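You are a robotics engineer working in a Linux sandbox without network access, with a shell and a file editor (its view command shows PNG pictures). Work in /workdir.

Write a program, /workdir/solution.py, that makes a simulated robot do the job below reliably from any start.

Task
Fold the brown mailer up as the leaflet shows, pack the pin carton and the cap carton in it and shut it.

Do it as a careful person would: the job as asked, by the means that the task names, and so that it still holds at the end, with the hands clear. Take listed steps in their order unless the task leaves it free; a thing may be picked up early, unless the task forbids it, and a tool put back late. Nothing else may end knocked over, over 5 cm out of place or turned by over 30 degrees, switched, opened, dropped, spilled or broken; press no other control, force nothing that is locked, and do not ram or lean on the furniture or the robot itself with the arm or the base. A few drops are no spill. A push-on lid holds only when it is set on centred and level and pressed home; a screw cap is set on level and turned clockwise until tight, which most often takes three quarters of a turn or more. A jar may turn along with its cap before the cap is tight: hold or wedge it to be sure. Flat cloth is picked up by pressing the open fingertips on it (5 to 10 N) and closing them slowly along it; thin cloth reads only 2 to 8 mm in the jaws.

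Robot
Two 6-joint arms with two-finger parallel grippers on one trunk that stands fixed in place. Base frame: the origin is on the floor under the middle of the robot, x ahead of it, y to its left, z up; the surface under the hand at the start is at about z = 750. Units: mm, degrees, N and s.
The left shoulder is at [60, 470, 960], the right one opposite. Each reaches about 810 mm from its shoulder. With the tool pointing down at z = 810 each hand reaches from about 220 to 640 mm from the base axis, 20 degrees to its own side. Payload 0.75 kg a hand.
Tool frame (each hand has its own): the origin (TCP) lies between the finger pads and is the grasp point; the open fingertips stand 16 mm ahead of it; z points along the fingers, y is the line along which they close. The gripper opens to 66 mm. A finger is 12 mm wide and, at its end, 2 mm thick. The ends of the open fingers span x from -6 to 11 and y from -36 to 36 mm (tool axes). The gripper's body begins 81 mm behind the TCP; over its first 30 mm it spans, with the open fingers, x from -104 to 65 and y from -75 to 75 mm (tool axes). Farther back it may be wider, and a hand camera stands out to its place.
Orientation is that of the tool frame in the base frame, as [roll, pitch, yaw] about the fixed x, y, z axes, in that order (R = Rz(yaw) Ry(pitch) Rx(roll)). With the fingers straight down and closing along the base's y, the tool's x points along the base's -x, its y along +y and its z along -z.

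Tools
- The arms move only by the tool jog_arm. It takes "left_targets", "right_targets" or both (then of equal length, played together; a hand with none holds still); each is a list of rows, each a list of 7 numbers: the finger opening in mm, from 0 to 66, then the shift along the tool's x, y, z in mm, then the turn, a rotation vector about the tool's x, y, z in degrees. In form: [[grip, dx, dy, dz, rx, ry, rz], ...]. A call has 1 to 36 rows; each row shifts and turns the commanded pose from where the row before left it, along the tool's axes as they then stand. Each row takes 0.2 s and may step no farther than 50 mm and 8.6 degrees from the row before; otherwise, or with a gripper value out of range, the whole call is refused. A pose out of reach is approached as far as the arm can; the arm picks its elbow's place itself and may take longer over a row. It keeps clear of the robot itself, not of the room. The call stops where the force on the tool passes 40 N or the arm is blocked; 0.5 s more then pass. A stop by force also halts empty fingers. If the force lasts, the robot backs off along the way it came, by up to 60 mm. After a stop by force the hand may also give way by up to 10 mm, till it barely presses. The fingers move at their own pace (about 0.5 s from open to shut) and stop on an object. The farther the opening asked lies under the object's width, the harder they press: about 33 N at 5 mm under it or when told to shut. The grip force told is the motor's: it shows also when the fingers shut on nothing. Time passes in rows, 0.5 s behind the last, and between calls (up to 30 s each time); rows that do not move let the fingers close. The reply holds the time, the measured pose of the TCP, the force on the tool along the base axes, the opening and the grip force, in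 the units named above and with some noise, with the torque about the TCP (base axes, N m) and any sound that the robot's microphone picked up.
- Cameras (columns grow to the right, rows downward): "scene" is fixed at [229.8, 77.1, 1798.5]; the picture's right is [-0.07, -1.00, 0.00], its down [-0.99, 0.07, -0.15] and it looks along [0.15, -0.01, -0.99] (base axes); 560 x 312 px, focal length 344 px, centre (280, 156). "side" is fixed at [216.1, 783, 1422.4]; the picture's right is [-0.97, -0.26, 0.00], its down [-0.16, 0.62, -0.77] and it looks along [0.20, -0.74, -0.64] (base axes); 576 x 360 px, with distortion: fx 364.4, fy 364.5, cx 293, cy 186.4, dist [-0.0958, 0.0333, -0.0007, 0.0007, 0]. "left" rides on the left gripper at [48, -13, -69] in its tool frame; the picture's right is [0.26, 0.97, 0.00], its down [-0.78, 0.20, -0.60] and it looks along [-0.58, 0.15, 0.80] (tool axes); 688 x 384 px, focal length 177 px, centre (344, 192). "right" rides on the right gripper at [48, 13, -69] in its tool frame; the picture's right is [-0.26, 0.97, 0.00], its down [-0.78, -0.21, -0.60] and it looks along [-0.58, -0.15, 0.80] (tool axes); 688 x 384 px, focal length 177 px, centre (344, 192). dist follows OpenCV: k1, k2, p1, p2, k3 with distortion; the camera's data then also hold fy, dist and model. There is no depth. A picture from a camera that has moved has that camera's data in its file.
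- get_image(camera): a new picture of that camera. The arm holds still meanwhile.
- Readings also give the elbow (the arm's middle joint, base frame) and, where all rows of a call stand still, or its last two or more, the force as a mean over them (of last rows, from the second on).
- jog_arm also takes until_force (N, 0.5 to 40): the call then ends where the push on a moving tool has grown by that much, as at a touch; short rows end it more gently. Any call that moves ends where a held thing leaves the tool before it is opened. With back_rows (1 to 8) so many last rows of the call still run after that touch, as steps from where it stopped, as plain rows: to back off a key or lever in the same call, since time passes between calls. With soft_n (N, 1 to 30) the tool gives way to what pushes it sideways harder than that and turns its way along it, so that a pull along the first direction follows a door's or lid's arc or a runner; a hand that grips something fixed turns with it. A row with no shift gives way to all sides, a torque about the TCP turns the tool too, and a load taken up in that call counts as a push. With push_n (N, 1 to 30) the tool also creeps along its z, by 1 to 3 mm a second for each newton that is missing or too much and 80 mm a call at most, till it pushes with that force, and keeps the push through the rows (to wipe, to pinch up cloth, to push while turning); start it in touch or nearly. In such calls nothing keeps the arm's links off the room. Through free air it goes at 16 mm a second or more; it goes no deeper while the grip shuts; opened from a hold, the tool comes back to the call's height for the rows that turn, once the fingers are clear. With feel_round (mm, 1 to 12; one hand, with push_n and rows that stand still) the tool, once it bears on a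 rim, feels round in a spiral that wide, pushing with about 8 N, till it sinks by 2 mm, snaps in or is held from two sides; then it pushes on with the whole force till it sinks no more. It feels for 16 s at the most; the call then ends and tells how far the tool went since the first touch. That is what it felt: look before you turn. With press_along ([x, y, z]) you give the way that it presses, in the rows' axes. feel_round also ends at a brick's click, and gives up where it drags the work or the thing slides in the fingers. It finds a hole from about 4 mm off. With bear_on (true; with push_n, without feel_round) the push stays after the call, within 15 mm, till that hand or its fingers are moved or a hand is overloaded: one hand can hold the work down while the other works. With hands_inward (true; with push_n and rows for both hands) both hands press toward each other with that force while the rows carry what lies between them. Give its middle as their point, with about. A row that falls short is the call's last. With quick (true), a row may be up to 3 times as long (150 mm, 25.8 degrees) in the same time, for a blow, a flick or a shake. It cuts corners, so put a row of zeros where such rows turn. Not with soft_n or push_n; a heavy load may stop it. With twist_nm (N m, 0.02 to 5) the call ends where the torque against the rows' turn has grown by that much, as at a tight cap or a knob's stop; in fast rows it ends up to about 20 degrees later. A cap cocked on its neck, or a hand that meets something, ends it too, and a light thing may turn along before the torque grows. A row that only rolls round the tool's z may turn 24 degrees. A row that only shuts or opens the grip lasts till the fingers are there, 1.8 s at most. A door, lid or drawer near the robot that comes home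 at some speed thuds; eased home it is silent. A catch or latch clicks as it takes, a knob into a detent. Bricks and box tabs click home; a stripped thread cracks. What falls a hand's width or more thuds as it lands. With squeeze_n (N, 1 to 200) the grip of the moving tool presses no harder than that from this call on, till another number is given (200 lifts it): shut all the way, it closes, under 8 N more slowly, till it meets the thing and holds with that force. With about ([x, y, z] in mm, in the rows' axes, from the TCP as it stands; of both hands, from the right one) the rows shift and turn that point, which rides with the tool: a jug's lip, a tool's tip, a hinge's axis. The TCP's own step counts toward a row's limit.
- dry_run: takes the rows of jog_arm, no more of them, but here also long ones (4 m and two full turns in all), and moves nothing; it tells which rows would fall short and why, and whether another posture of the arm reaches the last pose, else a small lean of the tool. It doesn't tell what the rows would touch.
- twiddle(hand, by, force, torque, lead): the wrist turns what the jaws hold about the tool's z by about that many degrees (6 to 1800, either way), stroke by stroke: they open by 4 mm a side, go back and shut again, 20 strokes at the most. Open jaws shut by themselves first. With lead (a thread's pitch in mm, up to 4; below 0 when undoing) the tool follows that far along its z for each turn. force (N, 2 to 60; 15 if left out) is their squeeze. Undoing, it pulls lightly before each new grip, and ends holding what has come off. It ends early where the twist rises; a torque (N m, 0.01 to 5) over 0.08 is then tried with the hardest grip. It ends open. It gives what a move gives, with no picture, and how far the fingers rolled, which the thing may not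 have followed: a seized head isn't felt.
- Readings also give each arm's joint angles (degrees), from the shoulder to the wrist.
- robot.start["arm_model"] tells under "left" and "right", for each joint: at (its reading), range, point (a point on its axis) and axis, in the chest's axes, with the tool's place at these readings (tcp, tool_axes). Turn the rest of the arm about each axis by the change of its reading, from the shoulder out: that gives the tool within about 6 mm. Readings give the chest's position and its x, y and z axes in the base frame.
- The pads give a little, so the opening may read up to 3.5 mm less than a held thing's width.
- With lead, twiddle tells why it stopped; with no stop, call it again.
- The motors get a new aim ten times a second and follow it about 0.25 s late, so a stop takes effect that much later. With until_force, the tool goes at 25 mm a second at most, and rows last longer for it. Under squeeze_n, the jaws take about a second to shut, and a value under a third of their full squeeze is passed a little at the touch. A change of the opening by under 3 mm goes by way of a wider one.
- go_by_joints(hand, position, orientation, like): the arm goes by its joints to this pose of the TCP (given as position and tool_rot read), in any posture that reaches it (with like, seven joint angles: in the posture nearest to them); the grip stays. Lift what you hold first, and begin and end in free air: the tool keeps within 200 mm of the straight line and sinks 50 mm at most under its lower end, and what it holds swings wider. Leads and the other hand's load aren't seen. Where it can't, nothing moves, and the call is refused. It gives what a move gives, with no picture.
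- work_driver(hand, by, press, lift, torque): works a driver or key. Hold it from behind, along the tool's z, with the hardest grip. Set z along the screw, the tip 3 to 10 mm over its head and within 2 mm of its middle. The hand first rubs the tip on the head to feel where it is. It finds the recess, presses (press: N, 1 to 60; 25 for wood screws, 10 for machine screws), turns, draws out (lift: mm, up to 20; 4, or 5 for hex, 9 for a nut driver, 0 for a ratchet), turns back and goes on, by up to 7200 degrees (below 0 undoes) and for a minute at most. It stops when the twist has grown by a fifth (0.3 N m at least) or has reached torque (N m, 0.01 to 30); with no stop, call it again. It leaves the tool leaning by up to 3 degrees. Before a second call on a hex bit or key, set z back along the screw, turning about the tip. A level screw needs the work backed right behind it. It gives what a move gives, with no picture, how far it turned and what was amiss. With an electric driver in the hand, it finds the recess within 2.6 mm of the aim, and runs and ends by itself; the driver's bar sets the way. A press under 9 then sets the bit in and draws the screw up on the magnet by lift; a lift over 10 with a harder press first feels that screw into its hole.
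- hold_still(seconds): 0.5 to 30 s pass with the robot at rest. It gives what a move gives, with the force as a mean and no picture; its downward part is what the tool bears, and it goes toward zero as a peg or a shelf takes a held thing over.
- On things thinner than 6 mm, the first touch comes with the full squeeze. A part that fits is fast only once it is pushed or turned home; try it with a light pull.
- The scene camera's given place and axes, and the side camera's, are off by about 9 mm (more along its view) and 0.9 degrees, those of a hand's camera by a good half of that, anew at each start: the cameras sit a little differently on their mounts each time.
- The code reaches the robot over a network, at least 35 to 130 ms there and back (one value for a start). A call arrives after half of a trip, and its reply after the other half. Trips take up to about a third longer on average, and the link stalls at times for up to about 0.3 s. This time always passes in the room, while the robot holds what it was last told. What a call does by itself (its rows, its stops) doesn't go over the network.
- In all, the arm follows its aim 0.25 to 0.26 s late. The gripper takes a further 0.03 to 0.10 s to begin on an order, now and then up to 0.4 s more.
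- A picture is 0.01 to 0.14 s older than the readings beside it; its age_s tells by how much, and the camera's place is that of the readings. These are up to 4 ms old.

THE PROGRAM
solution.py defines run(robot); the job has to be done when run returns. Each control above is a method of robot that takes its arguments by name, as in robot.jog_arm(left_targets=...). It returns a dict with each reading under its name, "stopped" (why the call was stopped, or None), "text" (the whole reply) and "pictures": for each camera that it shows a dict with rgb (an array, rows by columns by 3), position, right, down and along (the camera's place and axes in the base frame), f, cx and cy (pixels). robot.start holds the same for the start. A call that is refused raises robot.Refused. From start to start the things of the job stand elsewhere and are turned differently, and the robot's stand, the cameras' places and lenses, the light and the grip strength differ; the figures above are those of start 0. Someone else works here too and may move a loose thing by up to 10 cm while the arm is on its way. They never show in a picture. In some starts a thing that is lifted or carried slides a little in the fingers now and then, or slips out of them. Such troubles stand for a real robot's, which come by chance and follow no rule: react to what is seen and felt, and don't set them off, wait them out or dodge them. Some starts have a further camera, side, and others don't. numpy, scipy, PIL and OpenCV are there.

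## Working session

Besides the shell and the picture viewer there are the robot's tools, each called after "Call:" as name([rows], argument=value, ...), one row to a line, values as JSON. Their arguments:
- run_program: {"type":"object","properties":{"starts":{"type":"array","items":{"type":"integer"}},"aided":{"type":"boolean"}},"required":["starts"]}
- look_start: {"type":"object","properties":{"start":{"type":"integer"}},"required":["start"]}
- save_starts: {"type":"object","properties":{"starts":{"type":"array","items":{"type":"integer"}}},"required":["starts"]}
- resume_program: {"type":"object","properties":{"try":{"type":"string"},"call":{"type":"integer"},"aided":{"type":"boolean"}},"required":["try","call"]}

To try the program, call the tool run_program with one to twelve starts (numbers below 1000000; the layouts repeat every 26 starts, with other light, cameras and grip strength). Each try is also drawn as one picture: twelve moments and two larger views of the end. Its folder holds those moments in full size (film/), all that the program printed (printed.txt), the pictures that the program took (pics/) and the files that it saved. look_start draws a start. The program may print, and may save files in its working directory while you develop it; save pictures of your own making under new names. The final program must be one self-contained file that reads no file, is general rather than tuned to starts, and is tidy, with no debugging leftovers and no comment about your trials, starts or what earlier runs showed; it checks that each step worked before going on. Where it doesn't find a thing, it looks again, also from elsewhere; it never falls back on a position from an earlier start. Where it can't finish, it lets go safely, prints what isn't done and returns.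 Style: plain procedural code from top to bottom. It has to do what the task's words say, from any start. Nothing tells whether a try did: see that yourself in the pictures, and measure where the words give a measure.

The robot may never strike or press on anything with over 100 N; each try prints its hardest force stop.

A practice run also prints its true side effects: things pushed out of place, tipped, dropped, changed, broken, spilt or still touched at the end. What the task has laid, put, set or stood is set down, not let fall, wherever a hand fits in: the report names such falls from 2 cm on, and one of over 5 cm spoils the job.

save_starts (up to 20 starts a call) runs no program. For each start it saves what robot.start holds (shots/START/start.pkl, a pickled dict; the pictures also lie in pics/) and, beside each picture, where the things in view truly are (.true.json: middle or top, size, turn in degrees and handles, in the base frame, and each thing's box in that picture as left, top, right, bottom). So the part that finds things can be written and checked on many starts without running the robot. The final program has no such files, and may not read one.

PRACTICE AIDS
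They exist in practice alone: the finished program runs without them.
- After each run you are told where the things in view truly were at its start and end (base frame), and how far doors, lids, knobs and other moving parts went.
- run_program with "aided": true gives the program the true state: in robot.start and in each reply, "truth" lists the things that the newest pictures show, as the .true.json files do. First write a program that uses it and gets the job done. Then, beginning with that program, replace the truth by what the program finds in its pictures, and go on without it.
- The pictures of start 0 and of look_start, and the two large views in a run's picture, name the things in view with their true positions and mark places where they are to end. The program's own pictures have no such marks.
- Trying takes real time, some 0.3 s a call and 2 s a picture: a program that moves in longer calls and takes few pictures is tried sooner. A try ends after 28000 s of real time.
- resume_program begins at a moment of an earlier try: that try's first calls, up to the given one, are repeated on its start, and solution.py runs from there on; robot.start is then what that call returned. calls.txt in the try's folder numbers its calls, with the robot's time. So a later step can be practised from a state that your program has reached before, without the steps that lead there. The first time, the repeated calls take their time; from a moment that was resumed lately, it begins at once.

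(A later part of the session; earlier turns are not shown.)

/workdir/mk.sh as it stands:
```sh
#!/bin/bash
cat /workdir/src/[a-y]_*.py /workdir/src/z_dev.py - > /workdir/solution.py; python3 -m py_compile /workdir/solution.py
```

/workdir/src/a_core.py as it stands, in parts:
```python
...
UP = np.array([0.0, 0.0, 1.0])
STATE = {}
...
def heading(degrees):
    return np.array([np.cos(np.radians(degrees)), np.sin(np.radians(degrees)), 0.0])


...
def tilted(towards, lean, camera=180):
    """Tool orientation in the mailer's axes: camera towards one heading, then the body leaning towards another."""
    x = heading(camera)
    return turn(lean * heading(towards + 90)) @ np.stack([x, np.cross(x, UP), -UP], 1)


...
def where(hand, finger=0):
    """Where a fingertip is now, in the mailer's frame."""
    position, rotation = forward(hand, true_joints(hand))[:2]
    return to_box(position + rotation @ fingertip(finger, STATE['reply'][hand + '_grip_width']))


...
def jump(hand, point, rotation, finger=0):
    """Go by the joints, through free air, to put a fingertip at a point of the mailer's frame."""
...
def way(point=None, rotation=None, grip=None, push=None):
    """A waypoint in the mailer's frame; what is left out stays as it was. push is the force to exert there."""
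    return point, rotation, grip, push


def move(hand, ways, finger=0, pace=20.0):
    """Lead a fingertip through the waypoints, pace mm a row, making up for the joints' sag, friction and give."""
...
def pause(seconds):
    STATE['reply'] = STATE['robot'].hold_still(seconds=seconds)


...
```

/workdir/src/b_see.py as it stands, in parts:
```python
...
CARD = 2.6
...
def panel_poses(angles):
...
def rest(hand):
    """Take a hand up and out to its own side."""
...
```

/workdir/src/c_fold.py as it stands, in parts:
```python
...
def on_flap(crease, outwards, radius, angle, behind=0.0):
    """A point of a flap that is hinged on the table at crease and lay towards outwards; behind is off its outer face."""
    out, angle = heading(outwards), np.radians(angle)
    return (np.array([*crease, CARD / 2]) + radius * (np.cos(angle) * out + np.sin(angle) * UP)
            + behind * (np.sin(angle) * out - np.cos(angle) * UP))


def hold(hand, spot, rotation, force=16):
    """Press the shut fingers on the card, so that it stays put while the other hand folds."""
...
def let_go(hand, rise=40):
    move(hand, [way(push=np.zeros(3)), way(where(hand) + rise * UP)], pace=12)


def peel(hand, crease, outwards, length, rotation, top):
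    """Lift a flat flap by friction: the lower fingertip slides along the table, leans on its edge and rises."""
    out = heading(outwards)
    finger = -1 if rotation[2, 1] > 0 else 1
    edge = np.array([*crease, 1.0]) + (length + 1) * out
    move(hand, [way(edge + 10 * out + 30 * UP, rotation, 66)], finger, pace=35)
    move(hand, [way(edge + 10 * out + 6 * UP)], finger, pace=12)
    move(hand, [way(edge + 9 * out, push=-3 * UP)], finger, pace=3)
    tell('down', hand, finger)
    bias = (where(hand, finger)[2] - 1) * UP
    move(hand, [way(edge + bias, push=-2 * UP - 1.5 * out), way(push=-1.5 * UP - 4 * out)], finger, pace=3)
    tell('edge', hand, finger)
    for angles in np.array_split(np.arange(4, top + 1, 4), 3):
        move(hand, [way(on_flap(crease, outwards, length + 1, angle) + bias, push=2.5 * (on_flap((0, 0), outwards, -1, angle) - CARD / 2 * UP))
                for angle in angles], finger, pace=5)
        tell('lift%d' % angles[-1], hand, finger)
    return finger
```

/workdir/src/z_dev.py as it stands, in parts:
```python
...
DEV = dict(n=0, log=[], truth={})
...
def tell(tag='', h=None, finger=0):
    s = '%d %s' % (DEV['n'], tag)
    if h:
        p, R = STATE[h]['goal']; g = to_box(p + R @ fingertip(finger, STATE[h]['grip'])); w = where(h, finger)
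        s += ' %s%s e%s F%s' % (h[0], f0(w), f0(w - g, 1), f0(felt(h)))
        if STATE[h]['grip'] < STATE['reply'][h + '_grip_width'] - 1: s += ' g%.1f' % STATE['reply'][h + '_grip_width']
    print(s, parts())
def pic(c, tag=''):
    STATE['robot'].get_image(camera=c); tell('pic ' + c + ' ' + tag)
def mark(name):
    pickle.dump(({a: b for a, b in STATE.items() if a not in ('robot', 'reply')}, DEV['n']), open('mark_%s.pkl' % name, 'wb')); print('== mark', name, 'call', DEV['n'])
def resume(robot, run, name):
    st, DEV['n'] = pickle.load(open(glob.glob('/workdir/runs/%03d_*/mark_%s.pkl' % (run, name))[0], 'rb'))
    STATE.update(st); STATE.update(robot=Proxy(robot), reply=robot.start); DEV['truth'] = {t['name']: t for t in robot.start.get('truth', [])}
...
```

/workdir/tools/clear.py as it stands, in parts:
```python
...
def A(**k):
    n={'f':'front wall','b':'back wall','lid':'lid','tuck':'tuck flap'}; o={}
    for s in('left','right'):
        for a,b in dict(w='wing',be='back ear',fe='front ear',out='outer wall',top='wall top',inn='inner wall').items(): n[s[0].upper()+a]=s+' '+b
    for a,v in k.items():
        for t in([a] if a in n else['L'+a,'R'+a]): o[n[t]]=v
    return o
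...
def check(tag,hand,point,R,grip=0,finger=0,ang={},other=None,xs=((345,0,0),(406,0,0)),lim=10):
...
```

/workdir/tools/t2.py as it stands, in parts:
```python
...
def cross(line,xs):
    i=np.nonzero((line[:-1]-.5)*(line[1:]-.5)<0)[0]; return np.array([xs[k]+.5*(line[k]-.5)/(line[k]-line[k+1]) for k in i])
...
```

```bash
cd /workdir; python3 - <<'E'
s=open('src/c_fold.py').read()
s=s[:s.index("    for angles in np.array_split")]+'''    move(hand, [way(edge + bias + 4 * UP, push=-4 * out)], finger, pace=1)
    tell('lift', hand, finger)
    for angles in np.array_split(np.arange(8, top + 1, 4), 3):
        move(hand, [way(on_flap(crease, outwards, length + 1, angle) + bias, push=3.5 * (on_flap((0, 0), outwards, -1, angle) - CARD / 2 * UP))
                for angle in angles], finger, pace=2)
        tell('lift%d' % angles[-1], hand, finger)
    return finger

'''
open('src/c_fold.py','w').write(s)
E
./mk.sh <<'E'
def trial(robot):
    resume(robot,17,'cal')
    rest('right')
    jump('left',(150,60,90),tilted(90,40))
    hold('left',(160,20),tilted(90,40))
    R=tilted(-90,35); h='right'
    jump(h,(173,-160,70),R,-1); pic(h)
    f=peel(h,(173,-76.9),-90,49.5,R,60)
    pause(2)
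    move(h,[way(push=(0,0,0)),way((173,-150,45))],f); tell('off',h,f)
    let_go('left',60); jump('left',(-28,55,50),tilted(150,48,-90)); hold('left',(-28,55),tilted(150,48,-90)); tell('hold','left')
    move(h,[way((168,-150,25),tilted(-90,48),0),way((168,-140,5))]); pic(h); mark('wing')
    for p in[(168,-110,5),(168,-92,8),(167,-88,20),(163,-75,35)]:
        move(h,[way(p)],pace=4); tell('under',h)
    for th,r,az,l in((25,100,-90,52),(40,85,-80,58),(60,78,-70,60),(90,75,-55,55),(115,72,-50,50),(130,70,-45,45),(140,68,-45,45)):
        move(h,[way(on_flap((51.5,-68),0,r,th,4),tilted(az,l))],pace=8); tell('th%d'%th,h)
        if th in(60,140): pic('scene'); pic('side')
    pause(8); tell('held',h)
    move(h,[way(on_flap((51.5,-68),0,72,t,4),tilted(-50,52)) for t in(125,110,95,80,65)],pace=10); tell('back',h)
    move(h,[way((90,-190,70))]); pic('side'); tell('hold','left'); mark('back')
E
```

```text
(no output)
```

Call:
resume_program(try="017_start5", call=23, aided=true)

```text
start 5: the program ran to its end; ended at 113 s after 43 calls; force stops 0; side effects: sample mailer is still touched; picture: runs/021_start5/film.png
truly, at the start (base frame, mm): brown mailer middle [347.0, 13.0, 751.0], turned -97.0 degrees; pin carton middle [307.0, 330.0, 758.0], turned -135.0 degrees; brown mailer inside top [351.0, 13.0, 753.0], turned -97.0 degrees; cap carton middle [402.0, -326.0, 759.0], turned 80.0 degrees; brown mailer right inner wall middle [324.0, -168.0, 751.0], turned to -0.0 degrees (shut 90.0, open 0.0); brown mailer right wall top middle [328.0, -136.0, 751.0], turned to -0.0 degrees (shut 90.0, open 0.0); brown mailer left outer wall middle [363.0, 130.0, 751.0], turned to -0.0 degrees (shut 90.0, open 0.0); brown mailer right back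 ear middle [412.0, -103.0, 751.0], turned to 0.0 degrees (shut 90.0, open 0.0); brown mailer left front ear middle [282.0, 130.0, 751.0], turned to -0.0 degrees (shut 90.0, open 0.0); brown mailer right outer wall middle [332.0, -104.0, 751.0], turned to -0.0 degrees (shut 90.0, open 0.0); brown mailer left wall top middle [367.0, 163.0, 751.0], turned to -0.0 degrees (shut 90.0, open 0.0); brown mailer left inner wall middle [371.0, 195.0, 751.0], turned to -0.0 degrees (shut 90.0, open 0.0); brown mailer left back ear middle [440.0, 110.0, 751.0], turned to 0.0 degrees (shut 90.0, open 0.0); brown mailer right lid wing middle [494.0, -105.0, 751.0], turned to 0.0 degrees (shut 90.0, open 0.0); brown mailer front wall middle [267.0, 24.0, 751.0], turned to 0.0 degrees (shut 90.0, open 0.0); brown mailer right front ear middle [255.0, -83.0, 751.0], turned to -0.0 degrees (shut 90.0, open 0.0)
truly, at the end (base frame, mm): brown mailer middle [352.0, 30.0, 751.0], turned -94.0 degrees; pin carton middle [307.0, 330.0, 758.0], turned -135.0 degrees; brown mailer inside top [356.0, 30.0, 753.0], turned -94.0 degrees; cap carton middle [402.0, -326.0, 759.0], turned 80.0 degrees; brown mailer front wall middle [271.0, 35.0, 752.0], turned to 0.1 degrees (shut 90.0, open 0.0); brown mailer left front ear middle [279.0, 142.0, 752.0], turned to 0.0 degrees (shut 90.0, open 0.0); brown mailer left outer wall middle [359.0, 148.0, 752.0], turned to 0.1 degrees (shut 90.0, open 0.0); brown mailer left wall top middle [361.0, 181.0, 752.0], turned to -0.0 degrees (shut 90.0, open 0.0); brown mailer right inner wall middle [340.0, -152.0, 752.0], turned to 0.0 degrees (shut 90.0, open 0.0); brown mailer back wall middle [433.0, 25.0, 752.0], turned to -0.0 degrees (shut 90.0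, open 0.0); brown mailer left back ear middle [438.0, 133.0, 752.0], turned to 0.1 degrees (shut 90.0, open 0.0); brown mailer right wall top middle [342.0, -120.0, 752.0], turned to 0.0 degrees (shut 90.0, open 0.0); brown mailer right back ear middle [424.0, -82.0, 752.0], turned to 0.1 degrees (shut 90.0, open 0.0); brown mailer left inner wall middle [363.0, 213.0, 752.0], turned to -0.0 degrees (shut 90.0, open 0.0); brown mailer right outer wall middle [344.0, -88.0, 752.0], turned to 0.0 degrees (shut 90.0, open 0.0); brown mailer right front ear middle [266.0, -72.0, 752.0], turned to 0.0 degrees (shut 90.0, open 0.0)
truly, parts that move: brown mailer right inner wall turns from 90 (shut) to 0 (open) degrees: -0 at the start, -0 to -0 on the way, 0 at the end; brown mailer right wall top turns from 90 (shut) to 0 (open) degrees: -0 at the start, -0 to -0 on the way, 0 at the end; brown mailer left outer wall turns from 90 (shut) to 0 (open) degrees: -0 at the start, -0 to 0.1 on the way, 0.1 at the end; brown mailer right back ear turns from 90 (shut) to 0 (open) degrees: 0 at the start, 0 to 0.1 on the way, 0.1 at the end; brown mailer left front ear turns from 90 (shut) to 0 (open) degrees: -0 at the start, -0 to -0 on the way, 0 at the end; brown mailer right outer wall turns from 90 (shut) to 0 (open) degrees: -0 at the start, -0 to -0 on the way, 0 at the end; brown mailer left wall top turns from 90 (shut) to 0 (open) degrees: -0 at the start, -0 to -0 on the way, -0 at the end; brown mailer left inner wall turns from 90 (shut) to 0 (open) degrees: -0 at the start, -0 to -0 on the way, -0 at the end
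30 pic right  [-3 0 2 y0] 
33 down r(172 -139 -2) e(-1.0 -2.5 -2.6) F(0 1 1) [-2 0 2 y0] 
34 edge r(173 -128 -1) e(0.3 -0.7 0.2) F(-0 -7 1) [-2 0 2 y0] 
35 lift r(172 -128 1) e(-1.1 -0.5 -1.7) F(0 -7 -1) [-2 0 2 y0] Rlidw=2
36 lift24 r(161 -110 20) e(-11.7 13.2 0.7) F(1 1 0) [-2 0 2 y0] Rlidw=1
37 lift44 r(164 -105 33) e(-9.5 8.0 -1.1) F(1 1 0) [-2 0 2 y0] Rlidw=1
38 lift60 r(167 -98 39) e(-6.5 3.9 -3.7) F(-0 1 -0) [-2 0 2 y0] Rlidw=1
40 off r(174 -150 45) e(1.0 -0.4 -0.5) F(2 0 -1) [-2 0 2 y0] Rlidw=1
45 hold l(-28 55 6) e(-0.1 0.4 3.4) F(-2 3 23) [-1 18 1 y3] Rlidw=1
47 pic right  [-1 18 1 y3] Rlidw=1
== mark wing call 47
48 under r(168 -112 4) e(-0.4 -1.8 -1.3) F(-2 -2 -0) [-1 18 1 y3] Rlidw=1
49 under r(168 -93 7) e(0.1 -1.3 -0.9) F(0 -0 -0) [-1 18 1 y3] Rlidw=1
50 under r(167 -89 19) e(-0.3 -0.8 -0.7) F(-1 -1 0) [-1 18 1 y3] Rlidw=1
51 under r(164 -76 34) e(0.5 -1.4 -1.5) F(0 0 0) [-1 18 1 y3] Rlidw=1
52 th25 r(144 -68 40) e(0.5 0.5 -0.3) F(1 1 -1) [-1 18 1 y3] Rlidw=1
53 th40 r(119 -69 51) e(-0.3 -1.0 -1.6) F(-2 -0 -1) [-1 18 1 y3] Rlidw=1
54 th60 r(94 -69 66) e(-0.3 -0.7 -1.0) F(-1 -1 -1) [-1 18 1 y3] Rlidw=1
55 pic scene  [-1 18 1 y3] Rlidw=1
56 pic side  [-1 18 1 y3] Rlidw=1
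57 th90 r(54 -69 74) e(-1.2 -1.1 -1.9) F(-3 -1 0) [-1 18 1 y3] Rlidw=1
58 th115 r(25 -67 67) e(0.7 0.5 -1.0) F(1 1 -1) [-1 18 1 y3] 
59 th130 r(10 -69 56) e(0.0 -0.7 -1.0) F(-1 0 -0) [-1 18 1 y3] 
60 th140 r(2 -69 48) e(-0.2 -0.7 -0.1) F(-2 -2 1) [-1 18 1 y3] 
61 pic scene  [-1 18 1 y3] 
62 pic side  [-1 18 1 y3] 
63 held r(2 -68 48) e(0.3 -0.5 0.3) F(-1 -0 0) [-1 18 1 y3] 
64 back r(86 -69 64) e(0.9 -1.4 -0.9) F(-0 -0 0) [-1 18 1 y3] Rlidw=1
66 pic side  [-1 18 1 y3] 
66 hold l(-28 55 6) e(0.1 -0.2 3.5) F(-2 2 22) [-1 18 1 y3] 
== mark back call 66
```

```bash
cd /workdir; python3 - <<'E'
s=open('src/c_fold.py').read()
s=s.replace("push=-1.5 * UP - 4 * out","push=-1.5 * UP - 7 * out").replace("push=-4 * out","push=-7 * out").replace("push=3.5 *","push=np.interp(angle, [25, 60], [7, 3]) *")
open('src/c_fold.py','w').write(s)
s=open('src/z_dev.py').read()
s=s.replace("def pic(","def ang(n): return DEV['truth'].get('brown mailer '+n,{}).get('now',-999)\ndef pic(")
open('src/z_dev.py','w').write(s)
E
./mk.sh <<'E'
def trial(robot):
    resume(robot,17,'cal')
    rest('right')
    jump('left',(150,60,90),tilted(90,40))
    hold('left',(168,20),tilted(90,40),18)
    R=tilted(-90,35); h='right'
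    jump(h,(173,-160,70),R,-1); pic(h)
    f=peel(h,(175,-76.9),-90,49.5,R,60)
    pause(2)
    move(h,[way(push=(0,0,0)),way((173,-150,45))],f); tell('off',h,f)
    if ang('right lid wing')<10: return
    let_go('left',110); tell('up'); jump('left',(-28,55,110),tilted(150,48,-90)); tell('jumped'); hold('left',(-28,55),tilted(150,48,-90)); tell('hold','left')
    move(h,[way((168,-150,25),tilted(-90,48),0),way((168,-140,5))]); pic(h); mark('wing')
    for p in[(168,-110,5),(168,-92,8),(167,-88,20),(163,-75,35)]:
        move(h,[way(p)],pace=4); tell('under',h)
    for th,r,az,l in((25,100,-90,52),(40,85,-80,58),(60,78,-70,60),(90,75,-55,55),(115,72,-50,50),(130,70,-45,45),(140,68,-45,45)):
        move(h,[way(on_flap((51.5,-68),0,r,th,4),tilted(az,l))],pace=8); tell('th%d'%th,h)
        if th in(60,140): pic('side')
    pause(8); tell('held',h)
    move(h,[way(on_flap((51.5,-68),0,72,t,4),tilted(-50,52)) for t in(125,110,95,80,65)],pace=10); tell('back',h)
    move(h,[way((90,-190,70))]); pic('side'); tell('hold','left'); mark('back')
E
```

```text
(no output)
```

Call:
resume_program(try="017_start5", call=23, aided=true)

```text
start 5: the program ran to its end; ended at 115 s after 41 calls; force stops 0; side effects: sample mailer is still touched; picture: runs/022_start5/film.png
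truly, at the start (base frame, mm): brown mailer middle [347.0, 13.0, 751.0], turned -97.0 degrees; pin carton middle [307.0, 330.0, 758.0], turned -135.0 degrees; brown mailer inside top [351.0, 13.0, 753.0], turned -97.0 degrees; cap carton middle [402.0, -326.0, 759.0], turned 80.0 degrees; brown mailer right inner wall middle [324.0, -168.0, 751.0], turned to -0.0 degrees (shut 90.0, open 0.0); brown mailer right wall top middle [328.0, -136.0, 751.0], turned to -0.0 degrees (shut 90.0, open 0.0); brown mailer left outer wall middle [363.0, 130.0, 751.0], turned to -0.0 degrees (shut 90.0, open 0.0); brown mailer right back ear middle [412.0, -103.0, 751.0], turned to 0.0 degrees (shut 90.0, open 0.0); brown mailer left front ear middle [282.0, 130.0, 751.0], turned to -0.0 degrees (shut 90.0, open 0.0); brown mailer right outer wall middle [332.0, -104.0, 751.0], turned to -0.0 degrees (shut 90.0, open 0.0); brown mailer left wall top middle [367.0, 163.0, 751.0], turned to -0.0 degrees (shut 90.0, open 0.0); brown mailer left inner wall middle [371.0, 195.0, 751.0], turned to -0.0 degrees (shut 90.0, open 0.0); brown mailer left back ear middle [440.0, 110.0, 751.0], turned to 0.0 degrees (shut 90.0, open 0.0); brown mailer right lid wing middle [494.0, -105.0, 751.0], turned to 0.0 degrees (shut 90.0, open 0.0); brown mailer front wall middle [267.0, 24.0, 751.0], turned to 0.0 degrees (shut 90.0, open 0.0); brown mailer right front ear middle [255.0, -83.0, 751.0], turned to -0.0 degrees (shut 90.0, open 0.0)
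truly, at the end (base frame, mm): brown mailer middle [356.0, 17.0, 751.0], turned -93.0 degrees; pin carton middle [307.0, 330.0, 758.0], turned -135.0 degrees; brown mailer inside top [360.0, 16.0, 753.0], turned -93.0 degrees; cap carton middle [402.0, -326.0, 759.0], turned 80.0 degrees; brown mailer left front ear middle [283.0, 128.0, 752.0], turned to 0.1 degrees (shut 90.0, open 0.0); brown mailer left outer wall middle [363.0, 134.0, 752.0], turned to 0.1 degrees (shut 90.0, open 0.0); brown mailer front wall middle [275.0, 21.0, 752.0], turned to 0.1 degrees (shut 90.0, open 0.0); brown mailer left wall top middle [365.0, 167.0, 752.0], turned to -0.0 degrees (shut 90.0, open 0.0); brown mailer right inner wall middle [345.0, -166.0, 753.0], turned to -0.0 degrees (shut 90.0, open 0.0); brown mailer right wall top middle [347.0, -134.0, 752.0], turned to -0.0 degrees (shut 90.0, open 0.0); brown mailer left inner wall middle [366.0, 199.0, 752.0], turned to -0.0 degrees (shut 90.0, open 0.0); brown mailer right back ear middle [429.0, -95.0, 752.0], turned to 0.1 degrees (shut 90.0, open 0.0); brown mailer left back ear middle [441.0, 119.0, 752.0], turned to 0.1 degrees (shut 90.0, open 0.0); brown mailer back wall middle [437.0, 12.0, 752.0], turned to -0.0 degrees (shut 90.0, open 0.0); brown mailer right outer wall middle [349.0, -101.0, 752.0], turned to 0.6 degrees (shut 90.0, open 0.0); brown mailer right lid wing middle [511.0, -86.0, 765.0], turned to 38.7 degrees (shut 90.0, open 0.0)
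truly, parts that move: brown mailer right inner wall turns from 90 (shut) to 0 (open) degrees: -0 at the start, -0 to -0 on the way, -0 at the end; brown mailer right wall top turns from 90 (shut) to 0 (open) degrees: -0 at the start, -0 to -0 on the way, -0 at the end; brown mailer left outer wall turns from 90 (shut) to 0 (open) degrees: -0 at the start, -0 to 0.1 on the way, 0.1 at the end; brown mailer right back ear turns from 90 (shut) to 0 (open) degrees: 0 at the start, 0 to 0.1 on the way, 0.1 at the end; brown mailer left front ear turns from 90 (shut) to 0 (open) degrees: -0 at the start, -0 to 0.1 on the way, 0.1 at the end; brown mailer right outer wall turns from 90 (shut) to 0 (open) degrees: -0 at the start, -0 to 0.7 on the way, 0.6 at the end; brown mailer left wall top turns from 90 (shut) to 0 (open) degrees: -0 at the start, -0 to -0 on the way, -0 at the end; brown mailer left inner wall turns from 90 (shut) to 0 (open) degrees: -0 at the start, -0 to -0 on the way, -0 at the end
30 pic right  [-3 0 2 y0] 
33 down r(175 -139 -2) e(-0.3 -3.0 -2.6) F(0 -0 3) [-2 0 2 y0] 
34 edge r(176 -127 -1) e(1.5 0.8 0.2) F(3 -10 1) [-3 2 2 y0] 
35 lift r(176 -126 2) e(0.8 1.5 -0.5) F(2 -11 -0) [-3 2 2 y0] Rlidw=4
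36 lift24 r(175 -123 18) e(0.0 0.4 -1.6) F(1 -9 1) [-3 2 2 y0] Rlidw=20
37 lift44 r(175 -113 33) e(0.1 0.1 -1.1) F(2 -3 2) [-3 2 2 y0] Rlidw=41
38 lift60 r(166 -98 39) e(-8.7 4.5 -3.9) F(-2 -0 -1) [-3 2 2 y0] Rlidw=16
40 off r(174 -150 45) e(1.1 -0.1 -0.4) F(2 1 -1) [-3 2 2 y0] Rlidw=16
41 up [-1 1 2 y0] Rlidw=16
42 jumped [-1 1 2 y0] Rlidw=16
45 hold l(-29 55 6) e(-0.6 0.2 3.4) F(-2 4 23) [-1 1 1 y0] Rlidw=16
47 pic right  [-1 1 1 y0] Rlidw=16
== mark wing call 47
48 under r(174 -118 5) e(5.7 -7.8 -0.4) F(-2 -4 1) [0 3 1 y1] Rlidw=17
49 under r(183 -106 8) e(15.3 -13.9 0.0) F(2 -5 1) [5 5 1 y4] Rlidw=22
50 under r(180 -99 19) e(12.7 -11.3 -0.6) F(2 -3 -0) [5 5 1 y4] Rlidw=37 lid=1
51 under r(171 -83 32) e(8.0 -8.0 -2.7) F(2 -2 -1) [5 5 1 y4] Rlidw=62 lid=2
52 th25 r(150 -72 38) e(6.2 -4.2 -2.1) F(3 -0 -2) [5 5 1 y4] Rlidw=80 b=2 lid=1
53 th40 r(119 -68 51) e(-0.5 -0.3 -1.4) F(-0 -0 -0) [5 5 1 y4] Rlidw=39
54 th60 r(94 -69 66) e(0.2 -1.1 -1.2) F(-1 -1 0) [5 5 1 y4] Rlidw=39
55 pic side  [5 5 1 y4] Rlidw=39
56 th90 r(55 -68 75) e(-0.2 -0.3 -1.6) F(-0 -0 -0) [5 5 1 y4] Rlidw=39
57 th115 r(26 -68 67) e(0.9 0.5 -1.5) F(2 1 -1) [5 5 1 y4] 
58 th130 r(10 -68 56) e(0.1 -0.3 -1.7) F(0 2 -0) [5 5 1 y4] 
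59 th140 r(2 -68 49) e(0.5 0.1 0.5) F(-0 1 -0) [5 5 1 y4] 
60 pic side  [5 5 1 y4] 
61 held r(2 -68 49) e(0.4 -0.0 0.6) F(1 1 -0) [5 5 1 y4] 
62 back r(87 -70 64) e(1.2 -1.5 -0.4) F(-2 -2 -1) [5 5 1 y4] Rlidw=39
64 pic side  [5 5 1 y4] Rlidw=39
64 hold l(-27 56 6) e(0.7 0.6 3.6) F(-1 3 22) [5 5 1 y4] Rlidw=39
== mark back call 64
```

```bash
cd /workdir; python3 - <<'E'
s=open('src/c_fold.py').read()
s=s[:s.index("def peel(")]+'''def peel(hand, crease, outwards, length, rotation, top):
    """Lift a flat flap by friction: the lower fingertip slides along the table, leans on its edge and rises."""
    out = heading(outwards)
    finger = -1 if rotation[2, 1] > 0 else 1
    edge = np.array([*crease, 1.0]) + (length + 1) * out
    move(hand, [way(edge + 10 * out + 30 * UP, rotation, 66)], finger, pace=35)
    move(hand, [way(edge + 10 * out + 6 * UP)], finger, pace=12)
    move(hand, [way(edge + 9 * out, push=-3 * UP)], finger, pace=3)
    bias = (where(hand, finger)[2] - 1) * UP
    move(hand, [way(edge + bias, push=-2 * UP - 1.5 * out), way(push=-1.5 * UP - 7 * out)], finger, pace=3)
    tell('edge', hand, finger)
    move(hand, [way(edge + bias + 4 * UP, push=-7 * out)], finger, pace=1)
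    move(hand, [way(on_flap(crease, outwards, length + 1, angle) + bias, push=on_flap((0, 0), outwards, -7, angle) - CARD / 2 * UP)
                for angle in range(8, top + 1, 4)], finger, pace=2)
    tell('lift', hand, finger)
    return finger


def handle(panel, point, inwards, angles, flip=1):
    """The pose of a hand that pinches a panel at a point of the flat blank, fingers pointing towards inwards."""
    rotation, origin = panel_poses(angles)[panel]
    along = heading(inwards)
    return rotation @ [*point, CARD / 2] + origin, rotation @ np.stack([np.cross(flip * UP, along), flip * UP, along], 1)

'''
open('src/c_fold.py','w').write(s)
E
cat > tools/t4.py <<'E'
exec(open('/workdir/tools/clear.py').read()); exec(open('/workdir/src/c_fold.py').read())
for b,l,w in((0,0,45),(15,0,40),(30,0,28),(50,0,14),(70,0,0),(90,0,0),(115,-8,0),(140,-25,0)):
    an=A(b=b,lid=l,Rw=w); p,R=handle('right wing',(170,-87),90,an); print(p,end='')
    check(f'{b}','right',p,R,3,0,an,other=((-28,55,3),tilted(150,48,-90),0,0),lim=2)
check('hold','left',(-28,55,3),tilted(150,48,-90),0,0,A(b=140,lid=-25))
E
python3 tools/t4.py
./mk.sh <<'E'
def trial(robot):
    resume(robot,17,'cal')
    rest('right')
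    jump('left',(150,60,90),tilted(90,40))
    hold('left',(168,20),tilted(90,40),18)
    R=tilted(-90,35); h='right'
    jump(h,(173,-160,70),R,-1); pic(h)
    f=peel(h,(175,-76.9),-90,49.5,R,44)
    pause(2)
    move(h,[way(push=(0,0,0))],f,8); move(h,[way((173,-140,30)),way((170,-142,4),tilted(-90,45),44)],f,10); tell('off',h,f)
    if ang('right lid wing')<10: return
    move(h,[way((170,-115,2)),way((170,-95,4)),way((170,-86,7))],f,4); tell('under',h,f)
    move(h,[way(grip=10)],f,6); p,R=handle('right wing',(170,-87),90,{'right wing':45}); move(h,[way(p,R,0)],0,5); pause(.5); tell('clamp',h); print(STATE['reply']['right_grip_width'])
    let_go('left',110); jump('left',(-28,55,110),tilted(150,48,-90)); hold('left',(-28,55),tilted(150,48,-90)); tell('hold','left')
    pic(h); mark('wing')
    def at(b): return way(*handle('right wing',(170,-87),90,{'back wall':b,'lid':np.interp(b,[100,140],[0,-25]),'right wing':np.interp(b,[0,70],[45,0])}))
    for lo,hi in((5,30),(35,70),(75,110),(115,140)):
        move(h,[at(b) for b in range(lo,hi+1,5)],pace=11); tell('th%d'%hi,h)
    pic('side'); pause(8); tell('held',h)
    move(h,[at(b) for b in range(135,80,-5)],pace=11); tell('back',h)
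    move(h,[way(grip=40),way((60,-170,125))]); pic('side'); tell('hold','left'); mark('back')
E
```

```text
[170. -84.   8.]0 [ 53.  74.  60.  47. -14.][64. 50. 51. 56. -2.] t+1/Rwing 0; t-1/Rwing 0
[164. -85.  38.]15 [ 45.  89.  81.  37. -44.][ 53.  70.  68.  42. -30.] t+1/Rwing 0; t-1/Rwing 0
[152. -86.  65.]30 [ 43.  99. 108.  46. -83.][ 50.  82.  97.  46. -70.] t+1/Rwing 0; t-1/Rwing 0
[126. -87.  94.]50 [  44.  104.  117.   64. -112.][  50.   88.  110.   62. -102.] t+1/Rwing 0; t-1/Rwing 0
[ 92. -87. 113.]70 [  47.  102.  111.   78. -131.][  53.   87.  106.   77. -121.] t+1/Rwing 0; t-1/Rwing 0
[ 52. -87. 120.]90 [  42.  112.  114.   79. -157.][  47.   98.  109.   77. -148.] t+1/Rwing 0; t-1/Rwing 0
[  9. -87. 112.]115 BAD[ 41. 121. 118.  81. 179.]BAD[  45.  108.  113.   79. -172.] t+1/Rwing 0; t-1/Rwing 0
[-19. -87.  93.]140 [ 43. 125. 122.  83. 166.]BAD[ 46. 113. 116.  80. 174.] t+1/Rwing 0; t-1/Rwing 0
hold [ 36. 119. 115.  32.  91.][ 38. 113. 121.  27.  94.] f+1/table 6; rail/table 4; rail/lid 4; rail/Lwing 0
```

Call:
resume_program(try="017_start5", call=23, aided=true)

```text
start 5: the program ran to its end; ended at 89 s after 28 calls; force stops 0; side effects: sample mailer is still touched; sample mailer right dust is still touched; picture: runs/023_start5/film.png
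truly, at the start (base frame, mm): brown mailer middle [347.0, 13.0, 751.0], turned -97.0 degrees; pin carton middle [307.0, 330.0, 758.0], turned -135.0 degrees; brown mailer inside top [351.0, 13.0, 753.0], turned -97.0 degrees; cap carton middle [402.0, -326.0, 759.0], turned 80.0 degrees; brown mailer right inner wall middle [324.0, -168.0, 751.0], turned to -0.0 degrees (shut 90.0, open 0.0); brown mailer right wall top middle [328.0, -136.0, 751.0], turned to -0.0 degrees (shut 90.0, open 0.0); brown mailer left outer wall middle [363.0, 130.0, 751.0], turned to -0.0 degrees (shut 90.0, open 0.0); brown mailer right back ear middle [412.0, -103.0, 751.0], turned to 0.0 degrees (shut 90.0, open 0.0); brown mailer left front ear middle [282.0, 130.0, 751.0], turned to -0.0 degrees (shut 90.0, open 0.0); brown mailer right outer wall middle [332.0, -104.0, 751.0], turned to -0.0 degrees (shut 90.0, open 0.0); brown mailer left wall top middle [367.0, 163.0, 751.0], turned to -0.0 degrees (shut 90.0, open 0.0); brown mailer left inner wall middle [371.0, 195.0, 751.0], turned to -0.0 degrees (shut 90.0, open 0.0); brown mailer left back ear middle [440.0, 110.0, 751.0], turned to 0.0 degrees (shut 90.0, open 0.0); brown mailer right lid wing middle [494.0, -105.0, 751.0], turned to 0.0 degrees (shut 90.0, open 0.0); brown mailer front wall middle [267.0, 24.0, 751.0], turned to 0.0 degrees (shut 90.0, open 0.0); brown mailer right front ear middle [255.0, -83.0, 751.0], turned to -0.0 degrees (shut 90.0, open 0.0)
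truly, at the end (base frame, mm): brown mailer middle [348.0, 15.0, 751.0], turned -98.0 degrees; pin carton middle [307.0, 330.0, 758.0], turned -135.0 degrees; brown mailer inside top [352.0, 15.0, 753.0], turned -98.0 degrees; cap carton middle [402.0, -326.0, 759.0], turned 80.0 degrees; brown mailer right lid wing middle [428.0, -95.0, 852.0], turned to 1.5 degrees (shut 90.0, open 0.0); brown mailer left front ear middle [284.0, 133.0, 752.0], turned to 0.1 degrees (shut 90.0, open 0.0); brown mailer left outer wall middle [364.0, 132.0, 752.0], turned to 0.1 degrees (shut 90.0, open 0.0); brown mailer front wall middle [268.0, 27.0, 752.0], turned to 0.1 degrees (shut 90.0, open 0.0); brown mailer right back ear middle [397.0, -100.0, 777.0], turned to 0.1 degrees (shut 90.0, open 0.0); brown mailer left wall top middle [369.0, 165.0, 752.0], turned to -0.0 degrees (shut 90.0, open 0.0); brown mailer lid middle [442.0, 2.0, 851.0], turned to 7.2 degrees (shut 90.0, open 0.0); brown mailer left back ear middle [426.0, 113.0, 777.0], turned to 0.1 degrees (shut 90.0, open 0.0); brown mailer back wall middle [412.0, 6.0, 778.0], turned to 63.0 degrees (shut 90.0, open 0.0); brown mailer tuck flap middle [468.0, -1.0, 922.0], turned to 0.2 degrees (shut 90.0, open 0.0); brown mailer left inner wall middle [373.0, 197.0, 752.0], turned to -0.0 degrees (shut 90.0, open 0.0); brown mailer right outer wall middle [332.0, -101.0, 752.0], turned to 0.0 degrees (shut 90.0, open 0.0)
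truly, parts that move: brown mailer right inner wall turns from 90 (shut) to 0 (open) degrees: -0 at the start, -0 to -0 on the way, -0 at the end; brown mailer right wall top turns from 90 (shut) to 0 (open) degrees: -0 at the start, -0 to -0 on the way, -0 at the end; brown mailer left outer wall turns from 90 (shut) to 0 (open) degrees: -0 at the start, -0 to 0.1 on the way, 0.1 at the end; brown mailer right back ear turns from 90 (shut) to 0 (open) degrees: 0 at the start, 0 to 0.1 on the way, 0.1 at the end; brown mailer left front ear turns from 90 (shut) to 0 (open) degrees: -0 at the start, -0 to 0.1 on the way, 0.1 at the end; brown mailer right outer wall turns from 90 (shut) to 0 (open) degrees: -0 at the start, -0 to -0 on the way, 0 at the end; brown mailer left wall top turns from 90 (shut) to 0 (open) degrees: -0 at the start, -0 to -0 on the way, -0 at the end; brown mailer left inner wall turns from 90 (shut) to 0 (open) degrees: -0 at the start, -0 to -0 on the way, -0 at the end
30 pic right  [-3 0 2 y0] 
34 edge r(176 -127 -1) e(1.5 0.8 0.2) F(3 -10 1) [-3 2 2 y0] 
36 lift r(175 -112 34) e(0.5 1.4 0.4) F(2 -5 4) [-3 2 2 y0] Rlidw=43
39 off r(172 -142 5) e(2.1 -0.1 0.7) F(2 0 -2) [-3 2 2 y0] Rlidw=19
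40 under r(171 -91 5) e(1.1 -4.7 -2.1) F(-2 -2 -0) [-3 2 2 y0] Rlidw=37
43 clamp r(172 -85 9) e(2.3 -0.9 0.1) F(1 2 0) g1.8 [-3 2 2 y0] Rlidw=45
1.8
48 hold l(-28 56 6) e(-0.4 0.6 3.6) F(-1 1 22) [-2 3 1 y0] Rlidw=45
49 pic right  [-2 3 1 y0] Rlidw=45
== mark wing call 49
50 th30 r(155 -89 60) e(2.8 -3.1 -4.2) F(1 1 -3) g1.8 [-3 2 2 y-1] Rlidw=27 b=24 lid=7
51 th70 r(98 -90 111) e(6.2 -3.4 -2.0) F(1 -1 -2) g1.8 [-3 2 1 y-1] Rlidw=2 b=63 lid=7
TROUBLE the right hand cannot reach there
51  [-3 2 1 y-1] Rlidw=2 b=63 lid=7
```

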